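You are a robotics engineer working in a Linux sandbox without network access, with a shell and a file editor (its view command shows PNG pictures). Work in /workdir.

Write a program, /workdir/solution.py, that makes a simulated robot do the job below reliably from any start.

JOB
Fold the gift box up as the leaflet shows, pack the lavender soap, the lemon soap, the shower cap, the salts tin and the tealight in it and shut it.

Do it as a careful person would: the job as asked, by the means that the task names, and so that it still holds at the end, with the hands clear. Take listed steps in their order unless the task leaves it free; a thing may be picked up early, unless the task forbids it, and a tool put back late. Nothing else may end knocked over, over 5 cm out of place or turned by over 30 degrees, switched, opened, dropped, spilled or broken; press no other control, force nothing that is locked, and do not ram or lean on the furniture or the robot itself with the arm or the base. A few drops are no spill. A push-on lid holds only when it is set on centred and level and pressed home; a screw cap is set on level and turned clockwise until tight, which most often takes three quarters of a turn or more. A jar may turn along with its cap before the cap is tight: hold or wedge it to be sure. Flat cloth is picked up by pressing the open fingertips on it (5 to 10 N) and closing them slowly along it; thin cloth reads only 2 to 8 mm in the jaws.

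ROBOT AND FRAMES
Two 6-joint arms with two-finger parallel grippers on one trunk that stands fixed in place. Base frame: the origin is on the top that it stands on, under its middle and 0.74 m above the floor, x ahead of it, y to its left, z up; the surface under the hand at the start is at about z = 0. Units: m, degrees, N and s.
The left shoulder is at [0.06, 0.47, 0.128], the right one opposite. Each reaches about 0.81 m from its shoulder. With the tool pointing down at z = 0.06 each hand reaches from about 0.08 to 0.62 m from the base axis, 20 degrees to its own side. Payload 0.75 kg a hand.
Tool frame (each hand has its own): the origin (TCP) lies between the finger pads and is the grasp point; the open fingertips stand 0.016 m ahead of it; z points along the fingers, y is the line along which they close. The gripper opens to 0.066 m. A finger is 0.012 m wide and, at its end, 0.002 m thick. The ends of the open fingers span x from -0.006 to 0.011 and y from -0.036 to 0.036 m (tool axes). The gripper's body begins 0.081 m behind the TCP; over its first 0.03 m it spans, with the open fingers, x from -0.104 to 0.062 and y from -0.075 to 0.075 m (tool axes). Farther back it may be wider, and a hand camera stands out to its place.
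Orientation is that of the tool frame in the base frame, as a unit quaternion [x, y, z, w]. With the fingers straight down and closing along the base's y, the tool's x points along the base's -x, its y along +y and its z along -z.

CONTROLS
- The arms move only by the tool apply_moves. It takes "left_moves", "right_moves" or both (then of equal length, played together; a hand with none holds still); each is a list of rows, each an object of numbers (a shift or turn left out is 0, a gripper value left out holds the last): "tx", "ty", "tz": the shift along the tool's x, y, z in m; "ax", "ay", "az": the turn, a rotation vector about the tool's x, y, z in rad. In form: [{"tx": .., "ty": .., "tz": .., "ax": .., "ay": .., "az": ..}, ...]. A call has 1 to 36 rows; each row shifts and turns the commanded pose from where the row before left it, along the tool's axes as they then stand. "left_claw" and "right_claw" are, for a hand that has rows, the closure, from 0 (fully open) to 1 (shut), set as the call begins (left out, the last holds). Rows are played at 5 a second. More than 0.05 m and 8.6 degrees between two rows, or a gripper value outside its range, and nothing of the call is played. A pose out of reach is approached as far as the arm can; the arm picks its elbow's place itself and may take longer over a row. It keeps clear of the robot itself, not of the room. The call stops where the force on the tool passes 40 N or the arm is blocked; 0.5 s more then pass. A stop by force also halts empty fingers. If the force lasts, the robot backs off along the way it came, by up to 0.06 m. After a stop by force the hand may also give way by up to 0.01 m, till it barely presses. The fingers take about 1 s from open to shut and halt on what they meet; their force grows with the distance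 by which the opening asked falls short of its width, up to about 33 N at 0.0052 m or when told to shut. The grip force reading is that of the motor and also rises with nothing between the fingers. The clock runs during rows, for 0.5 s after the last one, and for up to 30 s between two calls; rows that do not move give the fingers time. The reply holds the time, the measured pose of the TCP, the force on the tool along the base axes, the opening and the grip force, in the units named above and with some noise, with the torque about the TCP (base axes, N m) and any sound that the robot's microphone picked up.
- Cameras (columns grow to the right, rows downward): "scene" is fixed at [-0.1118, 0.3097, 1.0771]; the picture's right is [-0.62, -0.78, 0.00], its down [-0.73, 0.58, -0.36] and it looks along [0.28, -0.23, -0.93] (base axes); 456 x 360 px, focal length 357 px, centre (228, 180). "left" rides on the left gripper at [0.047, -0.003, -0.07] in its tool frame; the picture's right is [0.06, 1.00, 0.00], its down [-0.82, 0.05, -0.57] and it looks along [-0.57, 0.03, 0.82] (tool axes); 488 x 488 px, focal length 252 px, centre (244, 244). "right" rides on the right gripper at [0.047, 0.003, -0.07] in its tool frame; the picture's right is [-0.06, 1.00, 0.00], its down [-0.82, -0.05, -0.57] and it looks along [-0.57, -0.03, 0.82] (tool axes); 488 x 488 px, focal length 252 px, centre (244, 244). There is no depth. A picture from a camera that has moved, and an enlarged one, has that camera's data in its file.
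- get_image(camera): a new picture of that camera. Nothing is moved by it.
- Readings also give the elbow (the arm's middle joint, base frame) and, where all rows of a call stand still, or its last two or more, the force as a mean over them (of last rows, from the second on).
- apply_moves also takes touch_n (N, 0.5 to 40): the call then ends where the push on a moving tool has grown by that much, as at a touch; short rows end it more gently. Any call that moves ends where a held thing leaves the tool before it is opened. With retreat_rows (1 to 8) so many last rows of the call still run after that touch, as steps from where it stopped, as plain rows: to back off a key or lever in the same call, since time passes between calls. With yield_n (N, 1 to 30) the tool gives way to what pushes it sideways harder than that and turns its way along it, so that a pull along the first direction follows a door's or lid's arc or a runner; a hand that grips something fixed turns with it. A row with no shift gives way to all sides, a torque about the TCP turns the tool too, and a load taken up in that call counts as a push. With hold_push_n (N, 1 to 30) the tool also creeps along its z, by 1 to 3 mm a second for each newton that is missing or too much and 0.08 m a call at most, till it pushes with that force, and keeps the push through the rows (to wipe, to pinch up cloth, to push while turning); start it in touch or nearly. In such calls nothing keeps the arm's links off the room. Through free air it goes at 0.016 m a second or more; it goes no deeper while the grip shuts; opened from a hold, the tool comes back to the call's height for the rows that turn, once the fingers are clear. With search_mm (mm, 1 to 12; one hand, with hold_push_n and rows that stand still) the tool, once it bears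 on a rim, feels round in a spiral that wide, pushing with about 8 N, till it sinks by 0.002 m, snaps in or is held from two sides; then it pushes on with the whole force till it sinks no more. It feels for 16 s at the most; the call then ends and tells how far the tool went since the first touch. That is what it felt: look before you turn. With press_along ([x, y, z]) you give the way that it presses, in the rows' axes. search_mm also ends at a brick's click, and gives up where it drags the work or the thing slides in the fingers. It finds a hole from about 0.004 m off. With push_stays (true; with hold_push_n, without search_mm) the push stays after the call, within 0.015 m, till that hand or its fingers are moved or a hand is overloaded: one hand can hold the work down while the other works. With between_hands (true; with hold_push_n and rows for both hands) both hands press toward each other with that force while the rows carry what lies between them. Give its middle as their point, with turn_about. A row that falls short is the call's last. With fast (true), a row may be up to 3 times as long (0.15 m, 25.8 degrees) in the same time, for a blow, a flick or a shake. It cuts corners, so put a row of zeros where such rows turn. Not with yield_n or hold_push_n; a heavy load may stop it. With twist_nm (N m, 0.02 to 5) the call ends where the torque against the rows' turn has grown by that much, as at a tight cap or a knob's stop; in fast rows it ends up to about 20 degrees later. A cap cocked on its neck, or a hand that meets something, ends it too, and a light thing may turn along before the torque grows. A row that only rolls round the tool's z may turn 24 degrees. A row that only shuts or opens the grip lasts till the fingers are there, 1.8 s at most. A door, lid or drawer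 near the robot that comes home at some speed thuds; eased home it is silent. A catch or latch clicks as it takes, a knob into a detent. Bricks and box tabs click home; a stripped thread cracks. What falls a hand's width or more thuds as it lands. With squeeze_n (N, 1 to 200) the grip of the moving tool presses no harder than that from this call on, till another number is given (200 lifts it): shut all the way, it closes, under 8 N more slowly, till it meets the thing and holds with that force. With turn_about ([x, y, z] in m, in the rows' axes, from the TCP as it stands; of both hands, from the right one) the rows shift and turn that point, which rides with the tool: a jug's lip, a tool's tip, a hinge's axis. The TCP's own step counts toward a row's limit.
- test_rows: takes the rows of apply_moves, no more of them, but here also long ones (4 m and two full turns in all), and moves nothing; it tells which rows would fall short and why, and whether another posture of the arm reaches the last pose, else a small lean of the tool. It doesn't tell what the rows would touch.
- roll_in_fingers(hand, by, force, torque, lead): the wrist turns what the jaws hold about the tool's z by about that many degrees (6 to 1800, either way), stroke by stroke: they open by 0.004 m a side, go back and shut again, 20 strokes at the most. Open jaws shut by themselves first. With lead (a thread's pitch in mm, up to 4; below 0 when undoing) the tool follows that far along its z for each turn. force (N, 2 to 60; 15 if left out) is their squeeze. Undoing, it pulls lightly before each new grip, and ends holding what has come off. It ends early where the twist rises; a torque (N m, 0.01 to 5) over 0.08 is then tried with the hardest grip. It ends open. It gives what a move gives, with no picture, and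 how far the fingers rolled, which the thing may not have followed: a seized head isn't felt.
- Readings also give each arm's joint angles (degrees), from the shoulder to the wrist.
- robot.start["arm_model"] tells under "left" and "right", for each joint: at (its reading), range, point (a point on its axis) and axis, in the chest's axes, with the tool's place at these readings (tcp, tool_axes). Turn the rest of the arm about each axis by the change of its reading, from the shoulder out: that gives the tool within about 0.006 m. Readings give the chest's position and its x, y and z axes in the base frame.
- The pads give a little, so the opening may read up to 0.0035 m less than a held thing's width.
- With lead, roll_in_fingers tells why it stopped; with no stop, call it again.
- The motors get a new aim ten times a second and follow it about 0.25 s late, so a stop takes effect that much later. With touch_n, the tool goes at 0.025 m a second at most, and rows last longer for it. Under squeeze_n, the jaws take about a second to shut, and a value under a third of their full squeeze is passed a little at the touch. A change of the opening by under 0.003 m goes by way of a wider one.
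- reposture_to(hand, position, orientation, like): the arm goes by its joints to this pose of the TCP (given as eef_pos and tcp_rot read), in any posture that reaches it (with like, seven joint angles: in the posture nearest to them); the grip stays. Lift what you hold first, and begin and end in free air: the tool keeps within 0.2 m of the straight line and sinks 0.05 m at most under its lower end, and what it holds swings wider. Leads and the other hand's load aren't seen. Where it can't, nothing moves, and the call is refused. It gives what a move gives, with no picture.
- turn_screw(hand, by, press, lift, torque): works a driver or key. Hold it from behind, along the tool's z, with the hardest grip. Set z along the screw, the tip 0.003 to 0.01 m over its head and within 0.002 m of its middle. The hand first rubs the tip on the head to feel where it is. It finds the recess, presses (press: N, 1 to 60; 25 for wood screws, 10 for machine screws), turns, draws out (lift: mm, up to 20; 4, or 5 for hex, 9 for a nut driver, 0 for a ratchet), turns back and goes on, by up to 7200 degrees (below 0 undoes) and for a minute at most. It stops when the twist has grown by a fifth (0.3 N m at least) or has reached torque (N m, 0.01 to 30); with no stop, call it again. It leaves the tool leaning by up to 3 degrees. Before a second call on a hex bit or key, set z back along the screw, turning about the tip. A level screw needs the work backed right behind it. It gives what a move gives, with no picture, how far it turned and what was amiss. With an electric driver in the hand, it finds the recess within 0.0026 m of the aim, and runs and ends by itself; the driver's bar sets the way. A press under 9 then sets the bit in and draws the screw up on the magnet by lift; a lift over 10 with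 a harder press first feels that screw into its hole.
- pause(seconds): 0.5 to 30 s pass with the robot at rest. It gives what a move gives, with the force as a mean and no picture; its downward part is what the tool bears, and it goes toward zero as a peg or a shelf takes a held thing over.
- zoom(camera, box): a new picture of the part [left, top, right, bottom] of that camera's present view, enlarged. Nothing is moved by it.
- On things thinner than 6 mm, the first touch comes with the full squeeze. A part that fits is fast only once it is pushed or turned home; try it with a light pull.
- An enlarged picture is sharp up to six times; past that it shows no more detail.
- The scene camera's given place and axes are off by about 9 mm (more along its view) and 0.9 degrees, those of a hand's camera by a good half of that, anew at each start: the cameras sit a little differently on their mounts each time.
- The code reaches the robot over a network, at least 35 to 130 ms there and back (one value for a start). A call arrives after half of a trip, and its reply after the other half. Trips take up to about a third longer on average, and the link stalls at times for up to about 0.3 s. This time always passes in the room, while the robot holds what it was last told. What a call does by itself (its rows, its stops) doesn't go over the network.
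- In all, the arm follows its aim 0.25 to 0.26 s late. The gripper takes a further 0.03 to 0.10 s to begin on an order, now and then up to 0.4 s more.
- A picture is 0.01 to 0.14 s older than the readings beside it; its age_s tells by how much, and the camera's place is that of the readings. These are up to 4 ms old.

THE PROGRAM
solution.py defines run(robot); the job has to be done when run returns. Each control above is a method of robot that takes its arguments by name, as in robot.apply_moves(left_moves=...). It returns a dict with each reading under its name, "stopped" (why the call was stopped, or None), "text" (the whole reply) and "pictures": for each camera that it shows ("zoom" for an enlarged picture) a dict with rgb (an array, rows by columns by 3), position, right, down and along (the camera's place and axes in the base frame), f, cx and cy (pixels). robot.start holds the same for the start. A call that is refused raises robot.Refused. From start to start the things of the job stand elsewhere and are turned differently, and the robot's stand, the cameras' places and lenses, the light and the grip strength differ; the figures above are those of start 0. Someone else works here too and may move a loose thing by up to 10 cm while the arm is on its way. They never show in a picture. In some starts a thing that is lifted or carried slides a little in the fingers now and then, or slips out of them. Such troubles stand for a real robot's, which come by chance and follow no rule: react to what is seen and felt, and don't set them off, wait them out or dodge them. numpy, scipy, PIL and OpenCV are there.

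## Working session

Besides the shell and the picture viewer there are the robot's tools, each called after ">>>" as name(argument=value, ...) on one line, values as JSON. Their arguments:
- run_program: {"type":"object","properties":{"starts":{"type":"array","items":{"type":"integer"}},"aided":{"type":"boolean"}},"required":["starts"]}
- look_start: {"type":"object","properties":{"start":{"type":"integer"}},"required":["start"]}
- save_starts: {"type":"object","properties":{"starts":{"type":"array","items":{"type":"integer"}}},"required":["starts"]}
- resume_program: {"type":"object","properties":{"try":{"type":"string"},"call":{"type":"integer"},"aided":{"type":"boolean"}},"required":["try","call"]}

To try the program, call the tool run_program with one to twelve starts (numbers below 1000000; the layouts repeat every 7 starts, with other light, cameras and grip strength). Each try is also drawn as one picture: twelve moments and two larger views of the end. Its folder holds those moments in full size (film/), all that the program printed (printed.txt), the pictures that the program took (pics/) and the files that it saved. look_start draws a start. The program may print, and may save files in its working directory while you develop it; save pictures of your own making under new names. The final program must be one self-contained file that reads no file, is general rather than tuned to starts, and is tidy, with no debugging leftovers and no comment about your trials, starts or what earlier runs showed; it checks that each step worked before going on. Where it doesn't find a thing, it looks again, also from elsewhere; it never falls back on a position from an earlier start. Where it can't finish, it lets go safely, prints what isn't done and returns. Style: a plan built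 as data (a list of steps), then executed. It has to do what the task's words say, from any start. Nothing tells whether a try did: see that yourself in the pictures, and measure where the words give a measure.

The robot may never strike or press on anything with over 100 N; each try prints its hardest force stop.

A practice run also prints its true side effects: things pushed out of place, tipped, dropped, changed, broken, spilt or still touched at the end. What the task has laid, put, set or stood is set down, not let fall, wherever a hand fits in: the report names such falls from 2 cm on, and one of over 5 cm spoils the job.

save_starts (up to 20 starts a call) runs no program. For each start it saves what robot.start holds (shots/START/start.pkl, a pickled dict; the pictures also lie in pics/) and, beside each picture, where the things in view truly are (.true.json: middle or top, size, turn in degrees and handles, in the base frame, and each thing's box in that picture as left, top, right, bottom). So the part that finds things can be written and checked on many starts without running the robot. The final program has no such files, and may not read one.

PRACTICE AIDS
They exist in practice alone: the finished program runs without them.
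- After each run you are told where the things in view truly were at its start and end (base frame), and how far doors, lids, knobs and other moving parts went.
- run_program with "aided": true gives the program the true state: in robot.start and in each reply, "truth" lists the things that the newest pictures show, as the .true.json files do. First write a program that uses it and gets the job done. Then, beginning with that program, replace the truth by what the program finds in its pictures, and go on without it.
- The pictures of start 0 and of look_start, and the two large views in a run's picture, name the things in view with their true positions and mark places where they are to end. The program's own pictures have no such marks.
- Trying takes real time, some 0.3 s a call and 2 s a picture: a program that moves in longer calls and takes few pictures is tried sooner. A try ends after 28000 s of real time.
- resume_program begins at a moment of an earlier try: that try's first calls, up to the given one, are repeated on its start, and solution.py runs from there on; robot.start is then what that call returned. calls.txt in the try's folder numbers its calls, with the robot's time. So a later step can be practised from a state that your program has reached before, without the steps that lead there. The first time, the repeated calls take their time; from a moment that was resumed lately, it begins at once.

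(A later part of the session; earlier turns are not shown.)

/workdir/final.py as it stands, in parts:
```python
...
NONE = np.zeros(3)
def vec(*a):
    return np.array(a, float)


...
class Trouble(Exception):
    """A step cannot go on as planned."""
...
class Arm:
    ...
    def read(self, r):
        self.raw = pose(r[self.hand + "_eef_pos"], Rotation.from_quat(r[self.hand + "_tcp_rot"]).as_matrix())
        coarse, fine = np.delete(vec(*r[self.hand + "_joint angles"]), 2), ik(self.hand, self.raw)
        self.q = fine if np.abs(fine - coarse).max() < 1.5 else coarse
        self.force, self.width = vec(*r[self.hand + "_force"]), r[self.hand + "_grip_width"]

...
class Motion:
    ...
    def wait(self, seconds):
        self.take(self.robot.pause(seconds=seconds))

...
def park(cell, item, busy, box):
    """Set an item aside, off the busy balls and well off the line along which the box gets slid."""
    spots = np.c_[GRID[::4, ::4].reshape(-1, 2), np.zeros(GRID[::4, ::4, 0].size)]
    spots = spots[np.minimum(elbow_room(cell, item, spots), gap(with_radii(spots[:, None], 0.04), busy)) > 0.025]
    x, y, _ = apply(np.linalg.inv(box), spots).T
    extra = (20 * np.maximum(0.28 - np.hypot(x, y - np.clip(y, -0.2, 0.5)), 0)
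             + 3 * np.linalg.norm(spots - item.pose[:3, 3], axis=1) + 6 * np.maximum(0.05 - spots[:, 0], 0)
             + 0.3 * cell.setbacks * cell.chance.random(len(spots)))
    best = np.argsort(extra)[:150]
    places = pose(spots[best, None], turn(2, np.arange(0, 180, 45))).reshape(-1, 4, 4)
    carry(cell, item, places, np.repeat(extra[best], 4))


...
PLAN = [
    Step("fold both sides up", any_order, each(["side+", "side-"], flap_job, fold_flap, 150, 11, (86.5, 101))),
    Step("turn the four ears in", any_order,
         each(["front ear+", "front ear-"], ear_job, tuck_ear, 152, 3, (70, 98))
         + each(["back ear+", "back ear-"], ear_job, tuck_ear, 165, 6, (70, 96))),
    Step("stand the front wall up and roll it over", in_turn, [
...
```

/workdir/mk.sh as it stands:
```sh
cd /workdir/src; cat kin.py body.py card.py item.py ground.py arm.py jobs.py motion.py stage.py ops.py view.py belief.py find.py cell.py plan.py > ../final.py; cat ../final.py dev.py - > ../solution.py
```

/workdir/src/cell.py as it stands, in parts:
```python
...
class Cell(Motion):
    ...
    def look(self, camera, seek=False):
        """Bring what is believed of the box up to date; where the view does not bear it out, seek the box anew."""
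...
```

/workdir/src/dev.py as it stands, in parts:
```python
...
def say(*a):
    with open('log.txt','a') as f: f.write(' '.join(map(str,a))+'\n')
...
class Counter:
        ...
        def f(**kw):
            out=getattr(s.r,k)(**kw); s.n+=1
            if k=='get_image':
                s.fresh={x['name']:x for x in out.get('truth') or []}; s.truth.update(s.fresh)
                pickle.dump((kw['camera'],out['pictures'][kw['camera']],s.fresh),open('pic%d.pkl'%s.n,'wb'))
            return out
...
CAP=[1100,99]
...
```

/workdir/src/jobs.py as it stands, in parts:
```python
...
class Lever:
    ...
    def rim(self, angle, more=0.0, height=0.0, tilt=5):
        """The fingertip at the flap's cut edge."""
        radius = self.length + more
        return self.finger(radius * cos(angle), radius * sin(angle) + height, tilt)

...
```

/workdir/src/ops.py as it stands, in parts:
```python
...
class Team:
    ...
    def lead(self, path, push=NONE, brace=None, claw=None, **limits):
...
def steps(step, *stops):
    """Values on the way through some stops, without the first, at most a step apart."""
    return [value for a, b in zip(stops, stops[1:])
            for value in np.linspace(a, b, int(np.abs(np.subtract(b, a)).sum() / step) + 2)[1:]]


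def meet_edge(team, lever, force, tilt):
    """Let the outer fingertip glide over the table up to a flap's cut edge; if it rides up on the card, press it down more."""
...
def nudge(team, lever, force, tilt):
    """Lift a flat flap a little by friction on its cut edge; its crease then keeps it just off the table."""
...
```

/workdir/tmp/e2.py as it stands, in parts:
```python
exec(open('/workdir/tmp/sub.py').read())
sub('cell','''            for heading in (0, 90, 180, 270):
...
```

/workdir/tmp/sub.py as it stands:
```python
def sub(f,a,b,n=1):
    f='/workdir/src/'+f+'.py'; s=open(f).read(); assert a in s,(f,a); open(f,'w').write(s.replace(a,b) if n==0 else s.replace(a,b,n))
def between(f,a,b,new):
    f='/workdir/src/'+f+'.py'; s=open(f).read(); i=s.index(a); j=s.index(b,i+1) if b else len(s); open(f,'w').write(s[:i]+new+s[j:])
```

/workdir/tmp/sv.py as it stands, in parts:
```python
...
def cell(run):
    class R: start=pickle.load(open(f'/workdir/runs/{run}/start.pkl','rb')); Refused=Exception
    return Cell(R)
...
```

>>> run_program(starts=[67,69,73,75,77,74], aided=true)

```text
start 67: the program ran to its end; ended at 672 s after 313 calls; force stops 0; side effects: none; picture: runs/097_start67/film.png
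truly, at the start (base frame, m): gift box middle [0.229, -0.203, 0.002], turned -8.0 degrees; lavender soap middle [0.191, 0.353, 0.01], turned 120.0 degrees; gift box inside top [0.229, -0.201, 0.003], turned -8.0 degrees; lemon soap middle [0.132, 0.243, 0.01], turned -162.0 degrees; shower cap middle [0.236, 0.468, 0.009], turned -178.0 degrees; salts tin middle [0.221, 0.24, 0.01], turned 62.0 degrees; tealight middle [0.394, 0.271, 0.009], turned 116.0 degrees; gift box lid middle [0.261, 0.026, 0.002], turned to 0.0 degrees (shut 90.0, open 0.0); gift box right lid wing middle [0.378, 0.013, 0.002], turned to 0.0 degrees (shut 90.0, open 0.0); gift box back wall middle [0.245, -0.086, 0.002], turned to -0.0 degrees (shut 90.0, open 0.0); gift box right back ear middle [0.372, -0.105, 0.002], turned to 0.0 degrees (shut 90.0, open 0.0); gift box lid flap middle [0.277, 0.133, 0.002], turned to 0.0 degrees (shut 90.0, open 0.0); gift box left lid wing middle [0.145, 0.046, 0.002], turned to 0.0 degrees (shut 90.0, open 0.0); gift box left back ear middle [0.118, -0.068, 0.002], turned to 0.0 degrees (shut 90.0, open 0.0); gift box right side middle [0.355, -0.221, 0.002], turned to 0.0 degrees (shut 90.0, open 0.0); gift box left side middle [0.102, -0.185, 0.002], turned to 0.0 degrees (shut 90.0, open 0.0)
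truly, at the end (base frame, m): gift box middle [0.257, -0.148, 0.002], turned -8.0 degrees; lavender soap middle [0.191, 0.353, 0.01], turned 120.0 degrees; gift box inside top [0.257, -0.146, 0.003], turned -8.0 degrees; lemon soap middle [0.132, 0.243, 0.01], turned -162.0 degrees; shower cap middle [0.236, 0.468, 0.009], turned -178.0 degrees; salts tin middle [0.009, 0.251, 0.01], turned -160.0 degrees; tealight middle [0.394, 0.271, 0.009], turned 116.0 degrees; gift box wall top middle [0.245, -0.235, 0.055], turned to 79.9 degrees (shut 90.0, open 0.0); gift box front wall middle [0.245, -0.239, 0.028], turned to 89.6 degrees (shut 90.0, open 0.0); gift box inner wall middle [0.246, -0.232, 0.03], turned to 99.2 degrees (shut 90.0, open 0.0); gift box lid flap middle [0.304, 0.189, 0.002], turned to 0.0 degrees (shut 90.0, open 0.0); gift box right side middle [0.358, -0.162, 0.028], turned to 89.9 degrees (shut 90.0, open 0.0)
truly, parts that move: gift box lid turns from 90 (shut) to 0 (open) degrees: 0 at the start, -0.2 to 0 on the way, -0.1 at the end; gift box right lid wing turns from 90 (shut) to 0 (open) degrees: 0 at the start, 0 to 0.2 on the way, 0.2 at the end; gift box back wall turns from 90 (shut) to 0 (open) degrees: -0 at the start, -1.6 to 0.3 on the way, 0 at the end; gift box right back ear turns from 90 (shut) to 0 (open) degrees: 0 at the start, -37.7 to 163.3 on the way, 89.7 at the end; gift box lid flap turns from 90 (shut) to 0 (open) degrees: 0 at the start, 0 to 0 on the way, 0 at the end; gift box left lid wing turns from 90 (shut) to 0 (open) degrees: 0 at the start, 0 to 0.1 on the way, 0.1 at the end; gift box left back ear turns from 90 (shut) to 0 (open) degrees: 0 at the start, -43.6 to 163.7 on the way, 86.9 at the end; gift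 box right side turns from 90 (shut) to 0 (open) degrees: 0 at the start, 0 to 149.1 on the way, 89.9 at the end
stand the front wall up and roll it over: forced kink
The box is folded, packed and shut.

start 69: the program ran to its end; ended at 902 s after 438 calls; force stops 0; side effects: none; picture: runs/097_start69/film.png
truly, at the start (base frame, m): gift box middle [0.168, -0.202, 0.002], turned 2.0 degrees; lavender soap middle [0.171, 0.356, 0.01], turned 118.0 degrees; gift box inside top [0.168, -0.2, 0.003], turned 2.0 degrees; lemon soap middle [0.089, 0.291, 0.01], turned 177.0 degrees; shower cap middle [0.256, 0.416, 0.009], turned 179.0 degrees; salts tin middle [0.187, 0.232, 0.01], turned 62.0 degrees; tealight middle [0.293, 0.212, 0.009], turned 121.0 degrees; gift box right front ear middle [0.3, -0.315, 0.002], turned to -0.0 degrees (shut 90.0, open 0.0); gift box inner wall middle [0.174, -0.379, 0.002], turned to -0.0 degrees (shut 90.0, open 0.0); gift box wall top middle [0.173, -0.35, 0.002], turned to -0.0 degrees (shut 90.0, open 0.0); gift box front wall middle [0.172, -0.32, 0.002], turned to -0.0 degrees (shut 90.0, open 0.0); gift box right side middle [0.296, -0.198, 0.002], turned to 0.0 degrees (shut 90.0, open 0.0); gift box lid flap middle [0.157, 0.138, 0.002], turned to 0.0 degrees (shut 90.0, open 0.0); gift box left front ear middle [0.044, -0.323, 0.002], turned to -0.0 degrees (shut 90.0, open 0.0)
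truly, at the end (base frame, m): gift box middle [0.262, -0.126, 0.002], turned -8.0 degrees; lavender soap middle [0.171, 0.356, 0.01], turned 118.0 degrees; gift box inside top [0.262, -0.124, 0.003], turned -8.0 degrees; lemon soap middle [0.089, 0.291, 0.01], turned 177.0 degrees; shower cap middle [0.256, 0.416, 0.009], turned 179.0 degrees; salts tin middle [0.254, 0.33, 0.01], turned 76.0 degrees; tealight middle [0.297, 0.524, 0.009], turned 151.0 degrees; gift box wall top middle [0.249, -0.213, 0.055], turned to 80.7 degrees (shut 90.0, open 0.0); gift box right front ear middle [0.321, -0.223, 0.028], turned to 89.6 degrees (shut 90.0, open 0.0); gift box front wall middle [0.249, -0.216, 0.028], turned to 89.5 degrees (shut 90.0, open 0.0); gift box inner wall middle [0.25, -0.209, 0.03], turned to 98.4 degrees (shut 90.0, open 0.0); gift box lid flap middle [0.311, 0.211, 0.002], turned to 0.2 degrees (shut 90.0, open 0.0); gift box right side middle [0.362, -0.14, 0.028], turned to 90.0 degrees (shut 90.0, open 0.0)
truly, parts that move: gift box right front ear turns from 90 (shut) to 0 (open) degrees: -0 at the start, -42.2 to 151.9 on the way, 89.6 at the end; gift box inner wall turns from 90 (shut) to 0 (open) degrees: -0 at the start, -0 to 109.1 on the way, 98.4 at the end; gift box wall top turns from 90 (shut) to 0 (open) degrees: -0 at the start, -0 to 98.1 on the way, 80.7 at the end; gift box front wall turns from 90 (shut) to 0 (open) degrees: -0 at the start, -0 to 90.5 on the way, 89.5 at the end; gift box right side turns from 90 (shut) to 0 (open) degrees: 0 at the start, 0 to 150.2 on the way, 90 at the end; gift box lid flap turns from 90 (shut) to 0 (open) degrees: 0 at the start, 0 to 0.3 on the way, 0.2 at the end; gift box left front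 ear turns from 90 (shut) to 0 (open) degrees: -0 at the start, -31.7 to 152.5 on the way, 90.1 at the end; gift box right lid wing turns from 90 (shut) to 0 (open) degrees: 0 at the start, 0 to 0.2 on the way, 0.2 at the end
turn the four ears in: a pose was out of reach
turn the four ears in: a pose was out of reach
turn the four ears in: a pose was out of reach
turn the four ears in: a pose was out of reach
The box is folded, packed and shut.

start 73: the program ran to its end; ended at 700 s after 333 calls; force stops 1, the hardest at 40 N; side effects: none; picture: runs/097_start73/film.png
truly, at the start (base frame, m): gift box middle [0.202, -0.157, 0.002], turned -30.0 degrees; lavender soap middle [0.125, 0.351, 0.01], turned 108.0 degrees; gift box inside top [0.203, -0.155, 0.003], turned -30.0 degrees; lemon soap middle [0.158, 0.256, 0.01], turned -164.0 degrees; shower cap middle [0.273, 0.477, 0.009], turned 134.0 degrees; salts tin middle [0.063, 0.103, 0.01], turned 71.0 degrees; tealight middle [0.318, 0.235, 0.009], turned 76.0 degrees; gift box lid middle [0.318, 0.043, 0.002], turned to 0.0 degrees (shut 90.0, open 0.0); gift box back wall middle [0.262, -0.055, 0.002], turned to -0.0 degrees (shut 90.0, open 0.0); gift box left lid wing middle [0.218, 0.105, 0.002], turned to 0.0 degrees (shut 90.0, open 0.0); gift box left back ear middle [0.151, 0.009, 0.002], turned to 0.0 degrees (shut 90.0, open 0.0); gift box right lid wing middle [0.422, -0.013, 0.002], turned to 0.0 degrees (shut 90.0, open 0.0); gift box lid flap middle [0.373, 0.137, 0.002], turned to 0.0 degrees (shut 90.0, open 0.0); gift box right back ear middle [0.372, -0.119, 0.002], turned to 0.0 degrees (shut 90.0, open 0.0); gift box left side middle [0.091, -0.092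, 0.002], turned to 0.0 degrees (shut 90.0, open 0.0); gift box right side middle [0.313, -0.221, 0.002], turned to 0.0 degrees (shut 90.0, open 0.0)
truly, at the end (base frame, m): gift box middle [0.214, -0.097, 0.002], turned -1.0 degrees; lavender soap middle [0.125, 0.351, 0.01], turned 108.0 degrees; gift box inside top [0.214, -0.096, 0.003], turned -1.0 degrees; lemon soap middle [-0.078, 0.25, 0.01], turned -180.0 degrees; shower cap middle [0.273, 0.477, 0.009], turned 134.0 degrees; salts tin middle [-0.12, 0.327, 0.01], turned 57.0 degrees; tealight middle [0.003, 0.229, 0.009], turned 1.0 degrees; gift box lid flap middle [0.222, 0.242, 0.002], turned to 0.2 degrees (shut 90.0, open 0.0); gift box wall top middle [0.212, -0.186, 0.055], turned to 80.3 degrees (shut 90.0, open 0.0); gift box inner wall middle [0.212, -0.182, 0.03], turned to 98.8 degrees (shut 90.0, open 0.0); gift box right lid wing middle [0.337, 0.134, 0.002], turned to 0.2 degrees (shut 90.0, open 0.0); gift box lid middle [0.22, 0.134, 0.002], turned to -0.0 degrees (shut 90.0, open 0.0); gift box right side middle [0.315, -0.1, 0.028], turned to 90.5 degrees (shut 90.0, open 0.0)
truly, parts that move: gift box lid turns from 90 (shut) to 0 (open) degrees: 0 at the start, -0.1 to 0.1 on the way, -0 at the end; gift box back wall turns from 90 (shut) to 0 (open) degrees: -0 at the start, -0.6 to 0.2 on the way, 0 at the end; gift box left lid wing turns from 90 (shut) to 0 (open) degrees: 0 at the start, 0 to 0.5 on the way, 0.5 at the end; gift box left back ear turns from 90 (shut) to 0 (open) degrees: 0 at the start, -52 to 162.2 on the way, 87.8 at the end; gift box right lid wing turns from 90 (shut) to 0 (open) degrees: 0 at the start, 0 to 0.2 on the way, 0.2 at the end; gift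 box lid flap turns from 90 (shut) to 0 (open) degrees: 0 at the start, 0 to 0.2 on the way, 0.2 at the end; gift box right back ear turns from 90 (shut) to 0 (open) degrees: 0 at the start, -59.7 to 164.2 on the way, 88.8 at the end; gift box left side turns from 90 (shut) to 0 (open) degrees: 0 at the start, 0 to 152.8 on the way, 90.5 at the end
fold both sides up: stopped in row 2 (left hand): the force on the tool passed its limit at 40 N (the readings are from after the stop); the commanded pose is now the measured one
The box is folded, packed and shut.

start 75: the program ran to its end; ended at 873 s after 442 calls; force stops 0; side effects: none; picture: runs/097_start75/film.png
truly, at the start (base frame, m): gift box middle [0.124, 0.208, 0.002], turned 151.0 degrees; lavender soap middle [0.123, -0.231, 0.01], turned -55.0 degrees; gift box inside top [0.123, 0.206, 0.003], turned 151.0 degrees; lemon soap middle [0.263, -0.229, 0.01], turned -5.0 degrees; shower cap middle [0.236, -0.352, 0.009], turned 2.0 degrees; salts tin middle [0.196, -0.109, 0.01], turned -120.0 degrees; tealight middle [0.018, -0.215, 0.009], turned -128.0 degrees; socket cup middle [0.32, -0.11, 0.018], turned -98.0 degrees; gift box left back ear middle [0.179, 0.043, 0.002], turned to 0.0 degrees (shut 90.0, open 0.0); gift box left side middle [0.236, 0.146, 0.002], turned to 0.0 degrees (shut 90.0, open 0.0); gift box left lid wing middle [0.113, -0.055, 0.002], turned to 0.0 degrees (shut 90.0, open 0.0); leaflet middle [0.462, 0.185, 0.133], turned -82.0 degrees; gift box back wall middle [0.067, 0.104, 0.002], turned to -0.0 degrees (shut 90.0, open 0.0); gift box left front ear middle [0.293, 0.249, 0.002], turned to -0.0 degrees (shut 90.0, open 0.0); gift box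 lid middle [0.012, 0.005, 0.002], turned to 0.0 degrees (shut 90.0, open 0.0); gift box lid flap middle [-0.04, -0.09, 0.002], turned to 0.0 degrees (shut 90.0, open 0.0)
truly, at the end (base frame, m): gift box middle [0.152, 0.113, 0.002], turned 165.0 degrees; lavender soap middle [0.329, -0.31, 0.01], turned 1.0 degrees; gift box inside top [0.152, 0.111, 0.003], turned 165.0 degrees; lemon soap middle [0.507, -0.328, 0.01], turned 1.0 degrees; shower cap middle [0.41, -0.389, 0.009], turned 0.0 degrees; salts tin middle [0.43, -0.29, 0.01], turned -166.0 degrees; tealight middle [0.39, -0.469, 0.009], turned 143.0 degrees; gift box wall top middle [0.175, 0.198, 0.055], turned to 81.4 degrees (shut 90.0, open 0.0); leaflet middle [0.462, 0.185, 0.133], turned -82.0 degrees; gift box front wall middle [0.176, 0.202, 0.028], turned to 89.5 degrees (shut 90.0, open 0.0); gift box inner wall middle [0.174, 0.195, 0.029], turned to 97.7 degrees (shut 90.0, open 0.0); gift box left lid wing middle [0.205, -0.144, 0.002], turned to 0.3 degrees (shut 90.0, open 0.0); gift box lid flap middle [0.064, -0.215, 0.002], turned to 0.2 degrees (shut 90.0, open 0.0); socket cup middle [0.32, -0.11, 0.018], turned -98.0 degrees
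truly, parts that move: gift box left back ear turns from 90 (shut) to 0 (open) degrees: 0 at the start, -28.7 to 163.4 on the way, 88.3 at the end; gift box left side turns from 90 (shut) to 0 (open) degrees: 0 at the start, 0 to 147.3 on the way, 89.7 at the end; gift box left lid wing turns from 90 (shut) to 0 (open) degrees: 0 at the start, 0 to 0.3 on the way, 0.3 at the end; gift box back wall turns from 90 (shut) to 0 (open) degrees: -0 at the start, -0 to 0.4 on the way, -0 at the end; gift box left front ear turns from 90 (shut) to 0 (open) degrees: -0 at the start, -28.8 to 151.4 on the way, 87 at the end; gift box lid turns from 90 (shut) to 0 (open) degrees: 0 at the start, -0.1 to 0 on the way, -0 at the end; gift box lid flap turns from 90 (shut) to 0 (open) degrees: 0 at the start, 0 to 0.2 on the way, 0.2 at the end; gift box wall top turns from 90 (shut) to 0 (open) degrees: -0 at the start, -0 to 97.7 on the way, 81.4 at the end
stand the front wall up and roll it over: the lemon soap is not in the fingers
stand the front wall up and roll it over: stopped in row 8 (right hand): the held thing left the tool; the commanded pose is now the measured one
stand the front wall up and roll it over: stopped in row 10 (right hand): the held thing left the tool; the commanded pose is now the measured one
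The box is folded, packed and shut.

start 77: the program ran to its end; ended at 808 s after 364 calls; force stops 0; side effects: none; picture: runs/097_start77/film.png
truly, at the start (base frame, m): gift box middle [0.054, 0.174, 0.002], turned 177.0 degrees; lavender soap middle [-0.007, -0.293, 0.01], turned -89.0 degrees; gift box inside top [0.054, 0.172, 0.003], turned 177.0 degrees; lemon soap middle [0.235, -0.161, 0.01], turned 27.0 degrees; shower cap middle [0.214, -0.365, 0.009], turned -2.0 degrees; salts tin middle [0.139, -0.264, 0.01], turned -96.0 degrees; tealight middle [0.06, -0.262, 0.009], turned -76.0 degrees; leaflet middle [0.428, 0.255, 0.133], turned -89.0 degrees; gift box left front ear middle [0.187, 0.285, 0.002], turned to -0.0 degrees (shut 90.0, open 0.0); gift box inner wall middle [0.062, 0.351, 0.002], turned to -0.0 degrees (shut 90.0, open 0.0); gift box wall top middle [0.061, 0.322, 0.002], turned to -0.0 degrees (shut 90.0, open 0.0); gift box left side middle [0.182, 0.168, 0.002], turned to 0.0 degrees (shut 90.0, open 0.0); gift box front wall middle [0.059, 0.292, 0.002], turned to -0.0 degrees (shut 90.0, open 0.0); socket cup middle [0.32, -0.11, 0.018], turned -98.0 degrees
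truly, at the end (base frame, m): gift box middle [0.166, 0.054, 0.002], turned 172.0 degrees; lavender soap middle [-0.007, -0.293, 0.01], turned -89.0 degrees; gift box inside top [0.166, 0.052, 0.003], turned 172.0 degrees; lemon soap middle [0.427, -0.152, 0.01], turned -1.0 degrees; shower cap middle [0.214, -0.365, 0.009], turned -2.0 degrees; salts tin middle [0.427, -0.255, 0.01], turned -141.0 degrees; tealight middle [0.407, -0.332, 0.009], turned -149.0 degrees; leaflet middle [0.428, 0.255, 0.133], turned -89.0 degrees; gift box lid flap middle [0.12, -0.282, 0.002], turned to 0.2 degrees (shut 90.0, open 0.0); gift box left lid wing middle [0.251, -0.194, 0.002], turned to 0.2 degrees (shut 90.0, open 0.0); gift box wall top middle [0.178, 0.142, 0.055], turned to 80.6 degrees (shut 90.0, open 0.0); gift box front wall middle [0.179, 0.145, 0.028], turned to 89.5 degrees (shut 90.0, open 0.0); gift box inner wall middle [0.178, 0.138, 0.03], turned to 98.5 degrees (shut 90.0, open 0.0); gift box lid middle [0.135, -0.175, 0.002], turned to -0.0 degrees (shut 90.0, open 0.0); socket cup middle [0.32, -0.11, 0.018], turned -98.0 degrees
truly, parts that move: gift box left front ear turns from 90 (shut) to 0 (open) degrees: -0 at the start, -40.9 to 152.8 on the way, 89.6 at the end; gift box inner wall turns from 90 (shut) to 0 (open) degrees: -0 at the start, -0 to 109.2 on the way, 98.5 at the end; gift box wall top turns from 90 (shut) to 0 (open) degrees: -0 at the start, -0 to 98.1 on the way, 80.6 at the end; gift box left side turns from 90 (shut) to 0 (open) degrees: 0 at the start, 0 to 149.9 on the way, 89.9 at the end; gift box front wall turns from 90 (shut) to 0 (open) degrees: -0 at the start, -0 to 90.5 on the way, 89.5 at the end; gift box left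 back ear turns from 90 (shut) to 0 (open) degrees: 0 at the start, -40.8 to 164.1 on the way, 87.2 at the end; gift box left lid wing turns from 90 (shut) to 0 (open) degrees: 0 at the start, 0 to 0.2 on the way, 0.2 at the end; gift box back wall turns from 90 (shut) to 0 (open) degrees: -0 at the start, -0 to 0.5 on the way, 0 at the end
The box is folded, packed and shut.

start 74: the program ran to its end; ended at 668 s after 309 calls; force stops 0; side effects: none; picture: runs/097_start74/film.png
truly, at the start (base frame, m): gift box middle [0.229, -0.203, 0.002], turned -8.0 degrees; lavender soap middle [0.191, 0.353, 0.01], turned 120.0 degrees; gift box inside top [0.229, -0.201, 0.003], turned -8.0 degrees; lemon soap middle [0.132, 0.243, 0.01], turned -162.0 degrees; shower cap middle [0.236, 0.468, 0.009], turned -178.0 degrees; salts tin middle [0.221, 0.24, 0.01], turned 62.0 degrees; tealight middle [0.394, 0.271, 0.009], turned 116.0 degrees; gift box right front ear middle [0.339, -0.337, 0.002], turned to -0.0 degrees (shut 90.0, open 0.0); gift box inner wall middle [0.204, -0.379, 0.002], turned to -0.0 degrees (shut 90.0, open 0.0); gift box wall top middle [0.208, -0.35, 0.002], turned to -0.0 degrees (shut 90.0, open 0.0); gift box front wall middle [0.212, -0.32, 0.002], turned to -0.0 degrees (shut 90.0, open 0.0); gift box right side middle [0.355, -0.221, 0.002], turned to 0.0 degrees (shut 90.0, open 0.0); gift box lid flap middle [0.277, 0.133, 0.002], turned to 0.0 degrees (shut 90.0, open 0.0); gift box left front ear middle [0.085, -0.301, 0.002], turned to -0.0 degrees (shut 90.0, open 0.0); gift box right back ear middle [0.372, -0.105, 0.002], turned to 0.0 degrees (shut 90.0, open 0.0); socket cup middle [0.03, 0.16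, 0.018], turned 82.0 degrees
truly, at the end (base frame, m): gift box middle [0.244, -0.119, 0.002], turned 0.0 degrees; lavender soap middle [0.191, 0.353, 0.01], turned 120.0 degrees; gift box inside top [0.244, -0.118, 0.003], turned 0.0 degrees; lemon soap middle [-0.032, 0.249, 0.01], turned -179.0 degrees; shower cap middle [0.236, 0.468, 0.009], turned -178.0 degrees; salts tin middle [-0.112, 0.248, 0.01], turned 3.0 degrees; tealight middle [0.394, 0.271, 0.009], turned 116.0 degrees; gift box wall top middle [0.244, -0.208, 0.055], turned to 80.7 degrees (shut 90.0, open 0.0); gift box front wall middle [0.244, -0.211, 0.028], turned to 89.5 degrees (shut 90.0, open 0.0); gift box inner wall middle [0.244, -0.204, 0.03], turned to 98.4 degrees (shut 90.0, open 0.0); gift box lid flap middle [0.245, 0.22, 0.002], turned to 0.2 degrees (shut 90.0, open 0.0); gift box right side middle [0.345, -0.12, 0.028], turned to 89.9 degrees (shut 90.0, open 0.0)
truly, parts that move: gift box right front ear turns from 90 (shut) to 0 (open) degrees: -0 at the start, -41 to 152.1 on the way, 89.6 at the end; gift box inner wall turns from 90 (shut) to 0 (open) degrees: -0 at the start, -0 to 109.6 on the way, 98.4 at the end; gift box wall top turns from 90 (shut) to 0 (open) degrees: -0 at the start, -0 to 98.1 on the way, 80.7 at the end; gift box front wall turns from 90 (shut) to 0 (open) degrees: -0 at the start, -0 to 90.5 on the way, 89.5 at the end; gift box right side turns from 90 (shut) to 0 (open) degrees: 0 at the start, 0 to 149.9 on the way, 89.9 at the end; gift box lid flap turns from 90 (shut) to 0 (open) degrees: 0 at the start, 0 to 0.2 on the way, 0.2 at the end; gift box left front ear turns from 90 (shut) to 0 (open) degrees: -0 at the start, -27.9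 to 151.7 on the way, 89.6 at the end; gift box right back ear turns from 90 (shut) to 0 (open) degrees: 0 at the start, -41 to 164.2 on the way, 88.4 at the end
stand the front wall up and roll it over: forced kink
The box is folded, packed and shut.
```

```bash
cd /workdir; for s in 67 69 73 74 75 77; do echo "== $s"; grep -E "FORCED|RESULT front" runs/097_start$s/log.txt | cut -c1-100; done; echo; grep -B7 -m1 '!!!' runs/097_start73/log.txt | cut -c1-110; echo; grep -B2 '!!!' runs/097_start69/log.txt | cut -c1-250; echo; grep -B9 -m1 '!!!' runs/097_start75/log.txt | cut -c1-110
```

```text
== 67
RESULT front ear+ 87.5~0.5 87.5 OK
RESULT front ear- 87.3~0.5 87.5 OK
FORCED 0 62
RESULT front -1.5~1.3 0.0 top=17(2.6) inner=-12(-0.0) NOT DONE
RESULT front 49.3~1.5 50.6 top=45(45.2) inner=3(1.5) OK
RESULT front 92.8~0.5 89.6 top=81(79.9) inner=99(99.2) OK
== 69
RESULT front ear- 87.2~0.5 87.5 OK
RESULT front ear+ 87.6~0.5 87.4 OK
FORCED 5 70
RESULT front 50.2~1.7 50.6 top=46(48.6) inner=4(1.5) OK
RESULT front 89.6~1.8 89.5 top=81(80.7) inner=99(98.4) OK
== 73
RESULT front ear+ 86.3~0.5 86.9 OK
RESULT front ear- 86.6~0.5 86.9 OK
FORCED 3 105
RESULT front 48.9~1.4 48.0 top=47(48.9) inner=4(3.1) OK
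RESULT front 90.2~1.5 89.6 top=81(80.3) inner=99(98.8) OK
== 74
RESULT front ear+ 87.5~0.5 87.4 OK
RESULT front ear- 87.3~0.5 87.3 OK
FORCED 0 62
RESULT front -1.3~1.2 0.1 top=10(6.5) inner=3(3.4) NOT DONE
RESULT front 51.1~1.3 50.6 top=45(46.2) inner=4(4.5) OK
RESULT front 90.5~0.8 89.5 top=81(80.7) inner=99(98.4) OK
== 75
RESULT front ear- 87.0~0.5 87.0 OK
RESULT front ear+ 87.0~0.5 87.5 OK
FORCED 5 70
RESULT front 46.7~1.3 48.5 top=49(49.9) inner=7(3.3) OK
RESULT front 90.8~1.1 89.5 top=81(81.4) inner=99(97.8) OK
== 77
RESULT front ear- 87.7~0.5 87.7 OK
RESULT front ear+ 87.6~0.5 87.9 OK
FORCED 3 105
RESULT front 50.8~1.4 50.5 top=47(47.5) inner=3(3.9) OK
RESULT front 92.1~0.6 89.5 top=81(80.6) inner=99(98.5) OK

  101 r t222 at -128 -35 19 err 1.1 1.9 -0.4 F -1 2 -1 w65.8 s1    
  102 r t223 at -128 -36 7 err 1.9 0.6 -2.1 F 0 -1 0 w65.8 s1    
  103 r t225 at -128 -36 1 err 2 0.6 -2 F 0 0 10 w65.9 s1    
  104 r t227 at -122 -36 1 err -0.7 1.2 -1.8 F -14 6 1 w66.0 s1    
  104 l t227 at 20 -23 4 err 0.3 2.2 0.2 F 4 -1 19 w0.0 s-1    
  105 r t228 at -121 -37 1 err 0.9 0 -1.6 F -16 4 -2 w66.1 s1    
  106 r t229 at -120 -37 2 err -8.8 0.4 -39 F 0 2 6 w65.3 s1 stopped in row 2 (left hand): the force on the to
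!!! fold both sides up: stopped in row 2 (left hand): the force on the tool passed its limit at 40 N (the read

  242 l t518 at -157 349 6 err 1.6 1.3 -0.1 F -2 1 0 w60.2 s1    
  243 l t520 at -158 348 72 err 0.9 0.5 0.7 F 1 -1 -1 w60.2 s1    
!!! turn the four ears in: a pose was out of reach
--
  262 l t560 at -154 348 5 err 3.2 2.3 0.4 F -1 1 0 w59.7 s0    
  263 l t562 at -156 349 70 err 1.5 3 0.6 F 1 -1 -2 w59.7 s0    
!!! turn the four ears in: a pose was out of reach
--
  280 l t599 at -154 348 4 err 1.9 2.5 -1.1 F 0 0 -1 w59.6 s1    
  281 l t602 at -154 347 70 err 2 1.6 0.3 F 0 0 -1 w59.6 s1    
!!! turn the four ears in: a pose was out of reach
--
  298 l t639 at -153 345 5 err 2.3 1.6 -0.6 F 1 -1 0 w60.0 s-0    
  299 l t642 at -154 344 70 err 1.4 1.1 -0.4 F 0 -1 -1 w60.0 s-0    
!!! turn the four ears in: a pose was out of reach
--
 * 432 right x1 0.86 box 267 -129 -8 e(4 -1 0.4) 0s
RESULT front 89.6~1.8 89.5 top=81(80.7) inner=99(98.4) OK
!!! The box is folded, packed and shut.

  288 r t603 at -289 385 7 err -1.7 -1.9 1.7 F 1 1 0 w0.1 s-1    
  289 r t605 at -287 389 5 err -0.3 2.1 -0.2 F 0 1 0 w66.1 s-1    
  291 l t607 at 59 87 147 err -0.3 -0.8 0.4 F 0 0 -1 w25.6     
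  293 r t610 at -288 387 76 err -1 -0.5 1.4 F 1 1 -2 w66.1 s-1    
SEARCH lemon soap lem(2 1 0 5)
  seek lemon soap (197 -168) 0.43 (140 -240) -0.00 (140 -245) -0.00
  298 l t622 at -134 -299 256 err 0.4 -2.9 -6.5 F 0 0 0 w25.6     
  299 r t624 at -207 346 149 err 0 -0.5 -1 F 0 -1 -2 w66.1     
  found 0.98 lem(0 0 0 -1)
!!! stand the front wall up and roll it over: the lemon soap is not in the fingers
```

```bash
cd /workdir; grep -E "GRASP|reach" runs/097_start69/log.txt | grep -v '!!!' | cut -c1-330; grep -B4 -m1 "out of reach" runs/097_start69/log.txt | cut -c1-100; grep -n "class Part" -A44 src/jobs.py | cut -d- -f2- | grep -A30 "def costs"; grep -n "def joint_room" -A4 src/body.py | cut -d- -f2-; grep -n "caution" src/*.py | cut -c1-170
```

```text
GRASP tealight left to 290 530
GRASP salts tin left to -150 350
left hand out of reach, approached as far as the arm can: row 2 (row 2: the arm would meet the robot's body; short by 0.004 m and 0.0 degrees)
GRASP salts tin left to -150 370
left hand out of reach, approached as far as the arm can: row 2 (row 2: the arm would meet the robot's body; short by 0.003 m and 0.0 degrees)
GRASP salts tin left to -150 370
left hand out of reach, approached as far as the arm can: row 4 (row 4: the arm would meet the robot's body; short by 0.003 m and 0.0 degrees)
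GRASP salts tin left to -150 370
left hand out of reach, approached as far as the arm can: row 2 (row 2: the arm would meet the robot's body; short by 0.005 m and 0.0 degrees)
GRASP salts tin left to 250 330
 * 235 left x2 0.97 box 268 -145 -12 e(4 0 1.1) 0s
 * sees True 0.90 sal(-5 -9 3 0)
  236 l t502 at -513 393 31 err 1.4 -3.6 -0.5 F -1 -5 2 w49.0     
  237 l t503 at -513 393 24 err 1.5 -3.9 18 F 0 -7 6 w49.0 s0    bow: [0.0904, 0.4931, 0.4299]
left hand out of reach, approached as far as the arm can: row 2 (row 2: the arm would meet the robot
    def costs(self, cell, hand, boxes, slack=0.0):
        """For each box pose and option: what it costs this hand, infinite where it cannot."""
        costs = np.full((len(boxes), len(self.options)), np.inf)
        wrists = apply(boxes, self.keys[:, 1, :3, 3] - 0.2 * self.keys[:, 1, :3, 2])
        near = np.argwhere(np.linalg.norm(wrists - SHOULDER[hand], axis=-1) < 0.605)
        for chunk in np.array_split(near, len(near) * len(self.widths) // 2000 + 1):
            q = ik(hand, boxes[chunk[:, 0], None] @ self.keys[chunk[:, 1]])
            good = (joint_room(q).min(-1) > -0.01) & (np.abs(np.diff(q, axis=1)).max((1, 2), initial=0) < 120)
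            a = balls(hand, q[good], self.widths)
            room = np.min([cell.leeway(hand, q[good], self.widths), cell.ground.gap(a) - 0.004,
                           table_gap(a[..., FINGERS:, :]) - 0.005], (0, 2))
            room = np.minimum(room, lookup(cell.ground.table, a[:, 1, [0, FINGERS // 2]]).min(-1))
            cramped = np.maximum(0.26 - np.linalg.norm(a[:, 1, 0, :2] - SHOULDER[hand][:2], axis=1), 0)
            jam = np.maximum(digging(hand, q[good, 1], boxes[chunk[good, 0], :3, :3] @ self.scrape) - 0.75, 0)
            stretched = np.maximum(50 - q[good, 1, 2], 0)
            cost = 100 * np.maximum(0.015 - room, 0) + 20 * cramped + stretched / 20 + 6 * jam
            costs[tuple(chunk[good].T)] = np.where(room > -slack, cost, np.inf)
        return costs + self.cost

    def arm(self, cell, hand, box, option, keys=slice(None)):
        """Balls that cover the arm at the key poses of an option, as the robot's guard sees it."""
        return cell.arms[hand].felt(ik(hand, box @ self.keys[option, keys]), self.widths[keys]).reshape(-1, 4)


class Job:
    """A working hand and a helping hand at the card, which passes through the given shapes.

    Each phase names the key poses of the one hand and of the other that are taken at the same time."""

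    def __init__(self, work, hold, shapes, phases=((slice(None), slice(2)),)):
64:def joint_room(q):
    """Room left to the joint limits (a degree counts as 2 mm), and till the wrist is over the shoulder."""
    wrist = 0.06 * cos(q[..., 1]) + 0.3 * sin(q[..., 1]) + 0.3 * sin(q[..., 1] + q[..., 2])
    return np.minimum(0.002 * np.minimum(q - LOW, HIGH - q).min(-1), wrist - 0.07)

src/jobs.py:85:                           > 0.01 + cell.caution for a, b in self.phases):
src/motion.py:13:        self.caution, self.setbacks = 0.0, 0
src/motion.py:41:                self.caution = min(self.caution + 0.004, 0.012)
src/motion.py:88:        return room - self.caution
src/plan.py:115:            cell.caution *= 1 if isinstance(trouble, Short) else 0.5
src/plan.py:120:        cell.caution, cell.setbacks = (0.0, 0) if part and part.done(cell) else (cell.caution, cell.setbacks + 1)
```

```bash
cd /workdir; python3 - <<'EOF'
exec(open('/workdir/tmp/sub.py').read())
sub('stage','+ 6 * np.maximum(0.05 - spots[:, 0], 0)','+ 6 * (1 + cell.setbacks) * np.maximum(0.05 - spots[:, 0], 0)')
EOF
sh mk.sh <<'EOF'
PLAN[3:]=[]
PLAN[1].parts[2:]=[]
CAP[0]=330
_ramp=ramp_up
ONCE=[]
def ramp_up(team):
    c=team.cell; f=c.robot.start['pictures']['scene']; k=int(abs(f['position'][0])*1e4)%6
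    if ONCE: return _ramp(team)
    ONCE.append(1); edge=team.work.lever; wall=team.work.wall; th=(85,75,110,105,95,70)[k]; say('FORCED',k,th)
    for force, tilt in ((7, 5), (8, 7.5), (6, 6)):
        nudge(team, edge, force, tilt); meet_edge(team, edge, 10, tilt)
        team.lead([edge.rim(a, tilt=12) for a in 36 * vec(0.12, 0.3, 0.5, 0.75, 1, 1)], -9 * edge.out)
        team.look(inner=(18,20),top=(18,20))
        if c.angles['inner']+c.angles['top']>22: break
        team.lead([edge.rim(36, 0.012, tilt=12), edge.rim(25, 0.014)], brace=NONE)
    team.lead([edge.rim(a,-0.004,-0.002,tilt=12) for a in steps(5,36,55)], -9*edge.out)
    team.lead([edge.rim(a,-0.012,tilt=12) for a in steps(6,55,th)], -3*edge.out); c.wait(3)
    team.look(inner=(th/2,30),top=(th/2,30),front=(10,20))
    team.lead([edge.rim(a,-0.008,tilt=12) for a in steps(12,th,35)]+[edge.rim(35,0.014)])
    raise Trouble('forced kink')
EOF
python3 -c "import solution"
```

```text
(no output)
```

>>> run_program(starts=[67,76,71], aided=true)

```text
start 67: the program ran to its end; ended at 535 s after 246 calls; force stops 0; side effects: none; picture: runs/098_start67/film.png
truly, at the start (base frame, m): gift box middle [0.229, -0.203, 0.002], turned -8.0 degrees; lavender soap middle [0.191, 0.353, 0.01], turned 120.0 degrees; gift box inside top [0.229, -0.201, 0.003], turned -8.0 degrees; lemon soap middle [0.132, 0.243, 0.01], turned -162.0 degrees; shower cap middle [0.236, 0.468, 0.009], turned -178.0 degrees; salts tin middle [0.221, 0.24, 0.01], turned 62.0 degrees; tealight middle [0.394, 0.271, 0.009], turned 116.0 degrees; gift box lid middle [0.261, 0.026, 0.002], turned to 0.0 degrees (shut 90.0, open 0.0); gift box right lid wing middle [0.378, 0.013, 0.002], turned to 0.0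 degrees (shut 90.0, open 0.0); gift box back wall middle [0.245, -0.086, 0.002], turned to -0.0 degrees (shut 90.0, open 0.0); gift box right back ear middle [0.372, -0.105, 0.002], turned to 0.0 degrees (shut 90.0, open 0.0); gift box lid flap middle [0.277, 0.133, 0.002], turned to 0.0 degrees (shut 90.0, open 0.0); gift box left lid wing middle [0.145, 0.046, 0.002], turned to 0.0 degrees (shut 90.0, open 0.0); gift box left back ear middle [0.118, -0.068, 0.002], turned to 0.0 degrees (shut 90.0, open 0.0); gift box right side middle [0.355, -0.221, 0.002], turned to 0.0 degrees (shut 90.0, open 0.0); gift box left side middle [0.102, -0.185, 0.002], turned to 0.0 degrees (shut 90.0, open 0.0)
truly, at the end (base frame, m): gift box middle [0.27, -0.147, 0.002], turned -7.0 degrees; lavender soap middle [0.191, 0.353, 0.01], turned 120.0 degrees; gift box inside top [0.271, -0.145, 0.003], turned -7.0 degrees; lemon soap middle [0.132, 0.243, 0.01], turned -162.0 degrees; shower cap middle [0.236, 0.468, 0.009], turned -178.0 degrees; salts tin middle [0.009, 0.25, 0.01], turned 107.0 degrees; tealight middle [0.394, 0.271, 0.009], turned 116.0 degrees; gift box wall top middle [0.26, -0.235, 0.055], turned to 80.1 degrees (shut 90.0, open 0.0); gift box front wall middle [0.26, -0.238, 0.028], turned to 89.6 degrees (shut 90.0, open 0.0); gift box inner wall middle [0.26, -0.231, 0.03], turned to 99.0 degrees (shut 90.0, open 0.0); gift box lid flap middle [0.311, 0.191, 0.002], turned to 0.0 degrees (shut 90.0, open 0.0); gift box right side middle [0.372, -0.159, 0.028], turned to 89.2 degrees (shut 90.0, open 0.0); gift box left side middle [0.17, -0.135, 0.028], turned to 89.8 degrees (shut 90.0, open 0.0)
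truly, parts that move: gift box lid turns from 90 (shut) to 0 (open) degrees: 0 at the start, -0.1 to 0 on the way, -0 at the end; gift box right lid wing turns from 90 (shut) to 0 (open) degrees: 0 at the start, 0 to 0.2 on the way, 0.2 at the end; gift box back wall turns from 90 (shut) to 0 (open) degrees: -0 at the start, -0 to 0.3 on the way, 0 at the end; gift box right back ear turns from 90 (shut) to 0 (open) degrees: 0 at the start, -27.9 to 0.1 on the way, -12.6 at the end; gift box lid flap turns from 90 (shut) to 0 (open) degrees: 0 at the start, 0 to 0 on the way, 0 at the end; gift box left lid wing turns from 90 (shut) to 0 (open) degrees: 0 at the start, 0 to 0.1 on the way, 0.1 at the end; gift box left back ear turns from 90 (shut) to 0 (open) degrees: 0 at the start, -32 to 0.1 on the way, -15.1 at the end; gift box right side turns from 90 (shut) to 0 (open) degrees: 0 at the start, 0 to 146.9 on the way, 89.2 at the end
stand the front wall up and roll it over: forced kink
The box is folded, packed and shut.

start 76: the program ran to its end; ended at 619 s after 294 calls; force stops 1, the hardest at 42 N; side effects: none; picture: runs/098_start76/film.png
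truly, at the start (base frame, m): gift box middle [0.168, -0.202, 0.002], turned 2.0 degrees; lavender soap middle [0.171, 0.356, 0.01], turned 118.0 degrees; gift box inside top [0.168, -0.2, 0.003], turned 2.0 degrees; lemon soap middle [0.089, 0.291, 0.01], turned 177.0 degrees; shower cap middle [0.256, 0.416, 0.009], turned 179.0 degrees; salts tin middle [0.187, 0.232, 0.01], turned 62.0 degrees; tealight middle [0.293, 0.212, 0.009], turned 121.0 degrees; gift box right front ear middle [0.3, -0.315, 0.002], turned to -0.0 degrees (shut 90.0, open 0.0); gift box inner wall middle [0.174, -0.379, 0.002], turned to -0.0 degrees (shut 90.0, open 0.0); gift box wall top middle [0.173, -0.35, 0.002], turned to -0.0 degrees (shut 90.0, open 0.0); gift box front wall middle [0.172, -0.32, 0.002], turned to -0.0 degrees (shut 90.0, open 0.0); gift box right side middle [0.296, -0.198, 0.002], turned to 0.0 degrees (shut 90.0, open 0.0); gift box left front ear middle [0.044, -0.323, 0.002], turned to -0.0 degrees (shut 90.0, open 0.0)
truly, at the end (base frame, m): gift box middle [0.218, -0.071, 0.002], turned -1.0 degrees; lavender soap middle [0.171, 0.356, 0.01], turned 118.0 degrees; gift box inside top [0.218, -0.07, 0.003], turned -1.0 degrees; lemon soap middle [0.089, 0.291, 0.01], turned 177.0 degrees; shower cap middle [0.256, 0.416, 0.009], turned 179.0 degrees; salts tin middle [-0.063, 0.299, 0.01], turned 32.0 degrees; tealight middle [-0.003, 0.258, 0.009], turned 92.0 degrees; gift box lid flap middle [0.224, 0.268, 0.002], turned to 0.4 degrees (shut 90.0, open 0.0); gift box wall top middle [0.216, -0.16, 0.055], turned to 80.6 degrees (shut 90.0, open 0.0); gift box right lid wing middle [0.34, 0.161, 0.002], turned to 0.2 degrees (shut 90.0, open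 0.0); gift box inner wall middle [0.216, -0.156, 0.03], turned to 98.5 degrees (shut 90.0, open 0.0); gift box lid middle [0.222, 0.16, 0.002], turned to -0.0 degrees (shut 90.0, open 0.0)
truly, parts that move: gift box right front ear turns from 90 (shut) to 0 (open) degrees: -0 at the start, -65.8 to 152.9 on the way, 89.6 at the end; gift box inner wall turns from 90 (shut) to 0 (open) degrees: -0 at the start, -0 to 99.8 on the way, 98.5 at the end; gift box wall top turns from 90 (shut) to 0 (open) degrees: -0 at the start, -0 to 98.2 on the way, 80.6 at the end; gift box front wall turns from 90 (shut) to 0 (open) degrees: -0 at the start, -0 to 90.5 on the way, 89.5 at the end; gift box right side turns from 90 (shut) to 0 (open) degrees: 0 at the start, 0 to 157 on the way, 90.2 at the end; gift box left front ear turns from 90 (shut) to 0 (open) degrees: -0 at the start, -64.4 to 153.4 on the way, 89.6 at the end; gift box lid flap turns from 90 (shut) to 0 (open) degrees: 0 at the start, 0 to 0.4 on the way, 0.4 at the end; gift box right lid wing turns from 90 (shut) to 0 (open) degrees: 0 at the start, 0 to 0.3 on the way, 0.2 at the end
stand the front wall up and roll it over: forced kink
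stand the front wall up and roll it over: stopped in row 8 (right hand): the force on the tool passed its limit at 42 N (the readings are from after the stop); the commanded pose is now the measured one
stand the front wall up and roll it over: stopped in row 2 (right hand): the held thing left the tool; the commanded pose is now the measured one
The box is folded, packed and shut.

start 71: the program ran to its end; ended at 531 s after 261 calls; force stops 0; side effects: none; picture: runs/098_start71/film.png
truly, at the start (base frame, m): gift box middle [0.151, -0.222, 0.002], turned 4.0 degrees; lavender soap middle [0.271, 0.378, 0.01], turned 110.0 degrees; gift box inside top [0.15, -0.22, 0.003], turned 4.0 degrees; lemon soap middle [0.108, 0.326, 0.01], turned -141.0 degrees; shower cap middle [0.199, 0.511, 0.009], turned 153.0 degrees; salts tin middle [0.151, 0.215, 0.01], turned 77.0 degrees; tealight middle [0.241, 0.302, 0.009], turned 86.0 degrees; gift box right lid wing middle [0.251, 0.02, 0.002], turned to 0.0 degrees (shut 90.0, open 0.0); gift box right back ear middle [0.27, -0.096, 0.002], turned to 0.0 degrees (shut 90.0, open 0.0); gift box lid middle [0.134, 0.009, 0.002], turned to 0.0 degrees (shut 90.0, open 0.0); gift box back wall middle [0.142, -0.104, 0.002], turned to -0.0 degrees (shut 90.0, open 0.0); gift box lid flap middle [0.126, 0.117, 0.002], turned to 0.0 degrees (shut 90.0, open 0.0); gift box right side middle [0.278, -0.213, 0.002], turned to 0.0 degrees (shut 90.0, open 0.0); gift box left lid wing middle [0.016, 0.004, 0.002], turned to 0.0 degrees (shut 90.0, open 0.0); gift box left back ear middle [0.014, -0.114, 0.002], turned to 0.0 degrees (shut 90.0, open 0.0); gift box right front ear middle [0.287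, -0.33, 0.002], turned to -0.0 degrees (shut 90.0, open 0.0)
truly, at the end (base frame, m): gift box middle [0.218, -0.121, 0.002], turned 7.0 degrees; lavender soap middle [0.271, 0.378, 0.01], turned 110.0 degrees; gift box inside top [0.218, -0.119, 0.003], turned 7.0 degrees; lemon soap middle [0.108, 0.326, 0.01], turned -141.0 degrees; shower cap middle [0.199, 0.511, 0.009], turned 153.0 degrees; salts tin middle [-0.05, 0.274, 0.01], turned 48.0 degrees; tealight middle [0.241, 0.302, 0.009], turned 86.0 degrees; gift box wall top middle [0.228, -0.209, 0.055], turned to 80.3 degrees (shut 90.0, open 0.0); gift box front wall middle [0.229, -0.212, 0.028], turned to 89.6 degrees (shut 90.0, open 0.0); gift box inner wall middle [0.228, -0.205, 0.03], turned to 98.8 degrees (shut 90.0, open 0.0); gift box lid flap middle [0.179, 0.217, 0.002], turned to 0.1 degrees (shut 90.0, open 0.0); gift box right side middle [0.319, -0.109, 0.028], turned to 90.0 degrees (shut 90.0, open 0.0); gift box right lid wing middle [0.308, 0.126, 0.002], turned to 0.2 degrees (shut 90.0, open 0.0)
truly, parts that move: gift box right lid wing turns from 90 (shut) to 0 (open) degrees: 0 at the start, 0 to 0.2 on the way, 0.2 at the end; gift box right back ear turns from 90 (shut) to 0 (open) degrees: 0 at the start, -43.8 to 0 on the way, -21.8 at the end; gift box lid turns from 90 (shut) to 0 (open) degrees: 0 at the start, -0.1 to 0 on the way, -0 at the end; gift box back wall turns from 90 (shut) to 0 (open) degrees: -0 at the start, -0 to 0.3 on the way, 0 at the end; gift box lid flap turns from 90 (shut) to 0 (open) degrees: 0 at the start, 0 to 0.1 on the way, 0.1 at the end; gift box right side turns from 90 (shut) to 0 (open) degrees: 0 at the start, 0 to 150.6 on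 the way, 90 at the end; gift box left lid wing turns from 90 (shut) to 0 (open) degrees: 0 at the start, 0 to 0.2 on the way, 0.2 at the end; gift box left back ear turns from 90 (shut) to 0 (open) degrees: 0 at the start, -34.2 to 0.1 on the way, -16 at the end
stand the front wall up and roll it over: forced kink
The box is folded, packed and shut.
```

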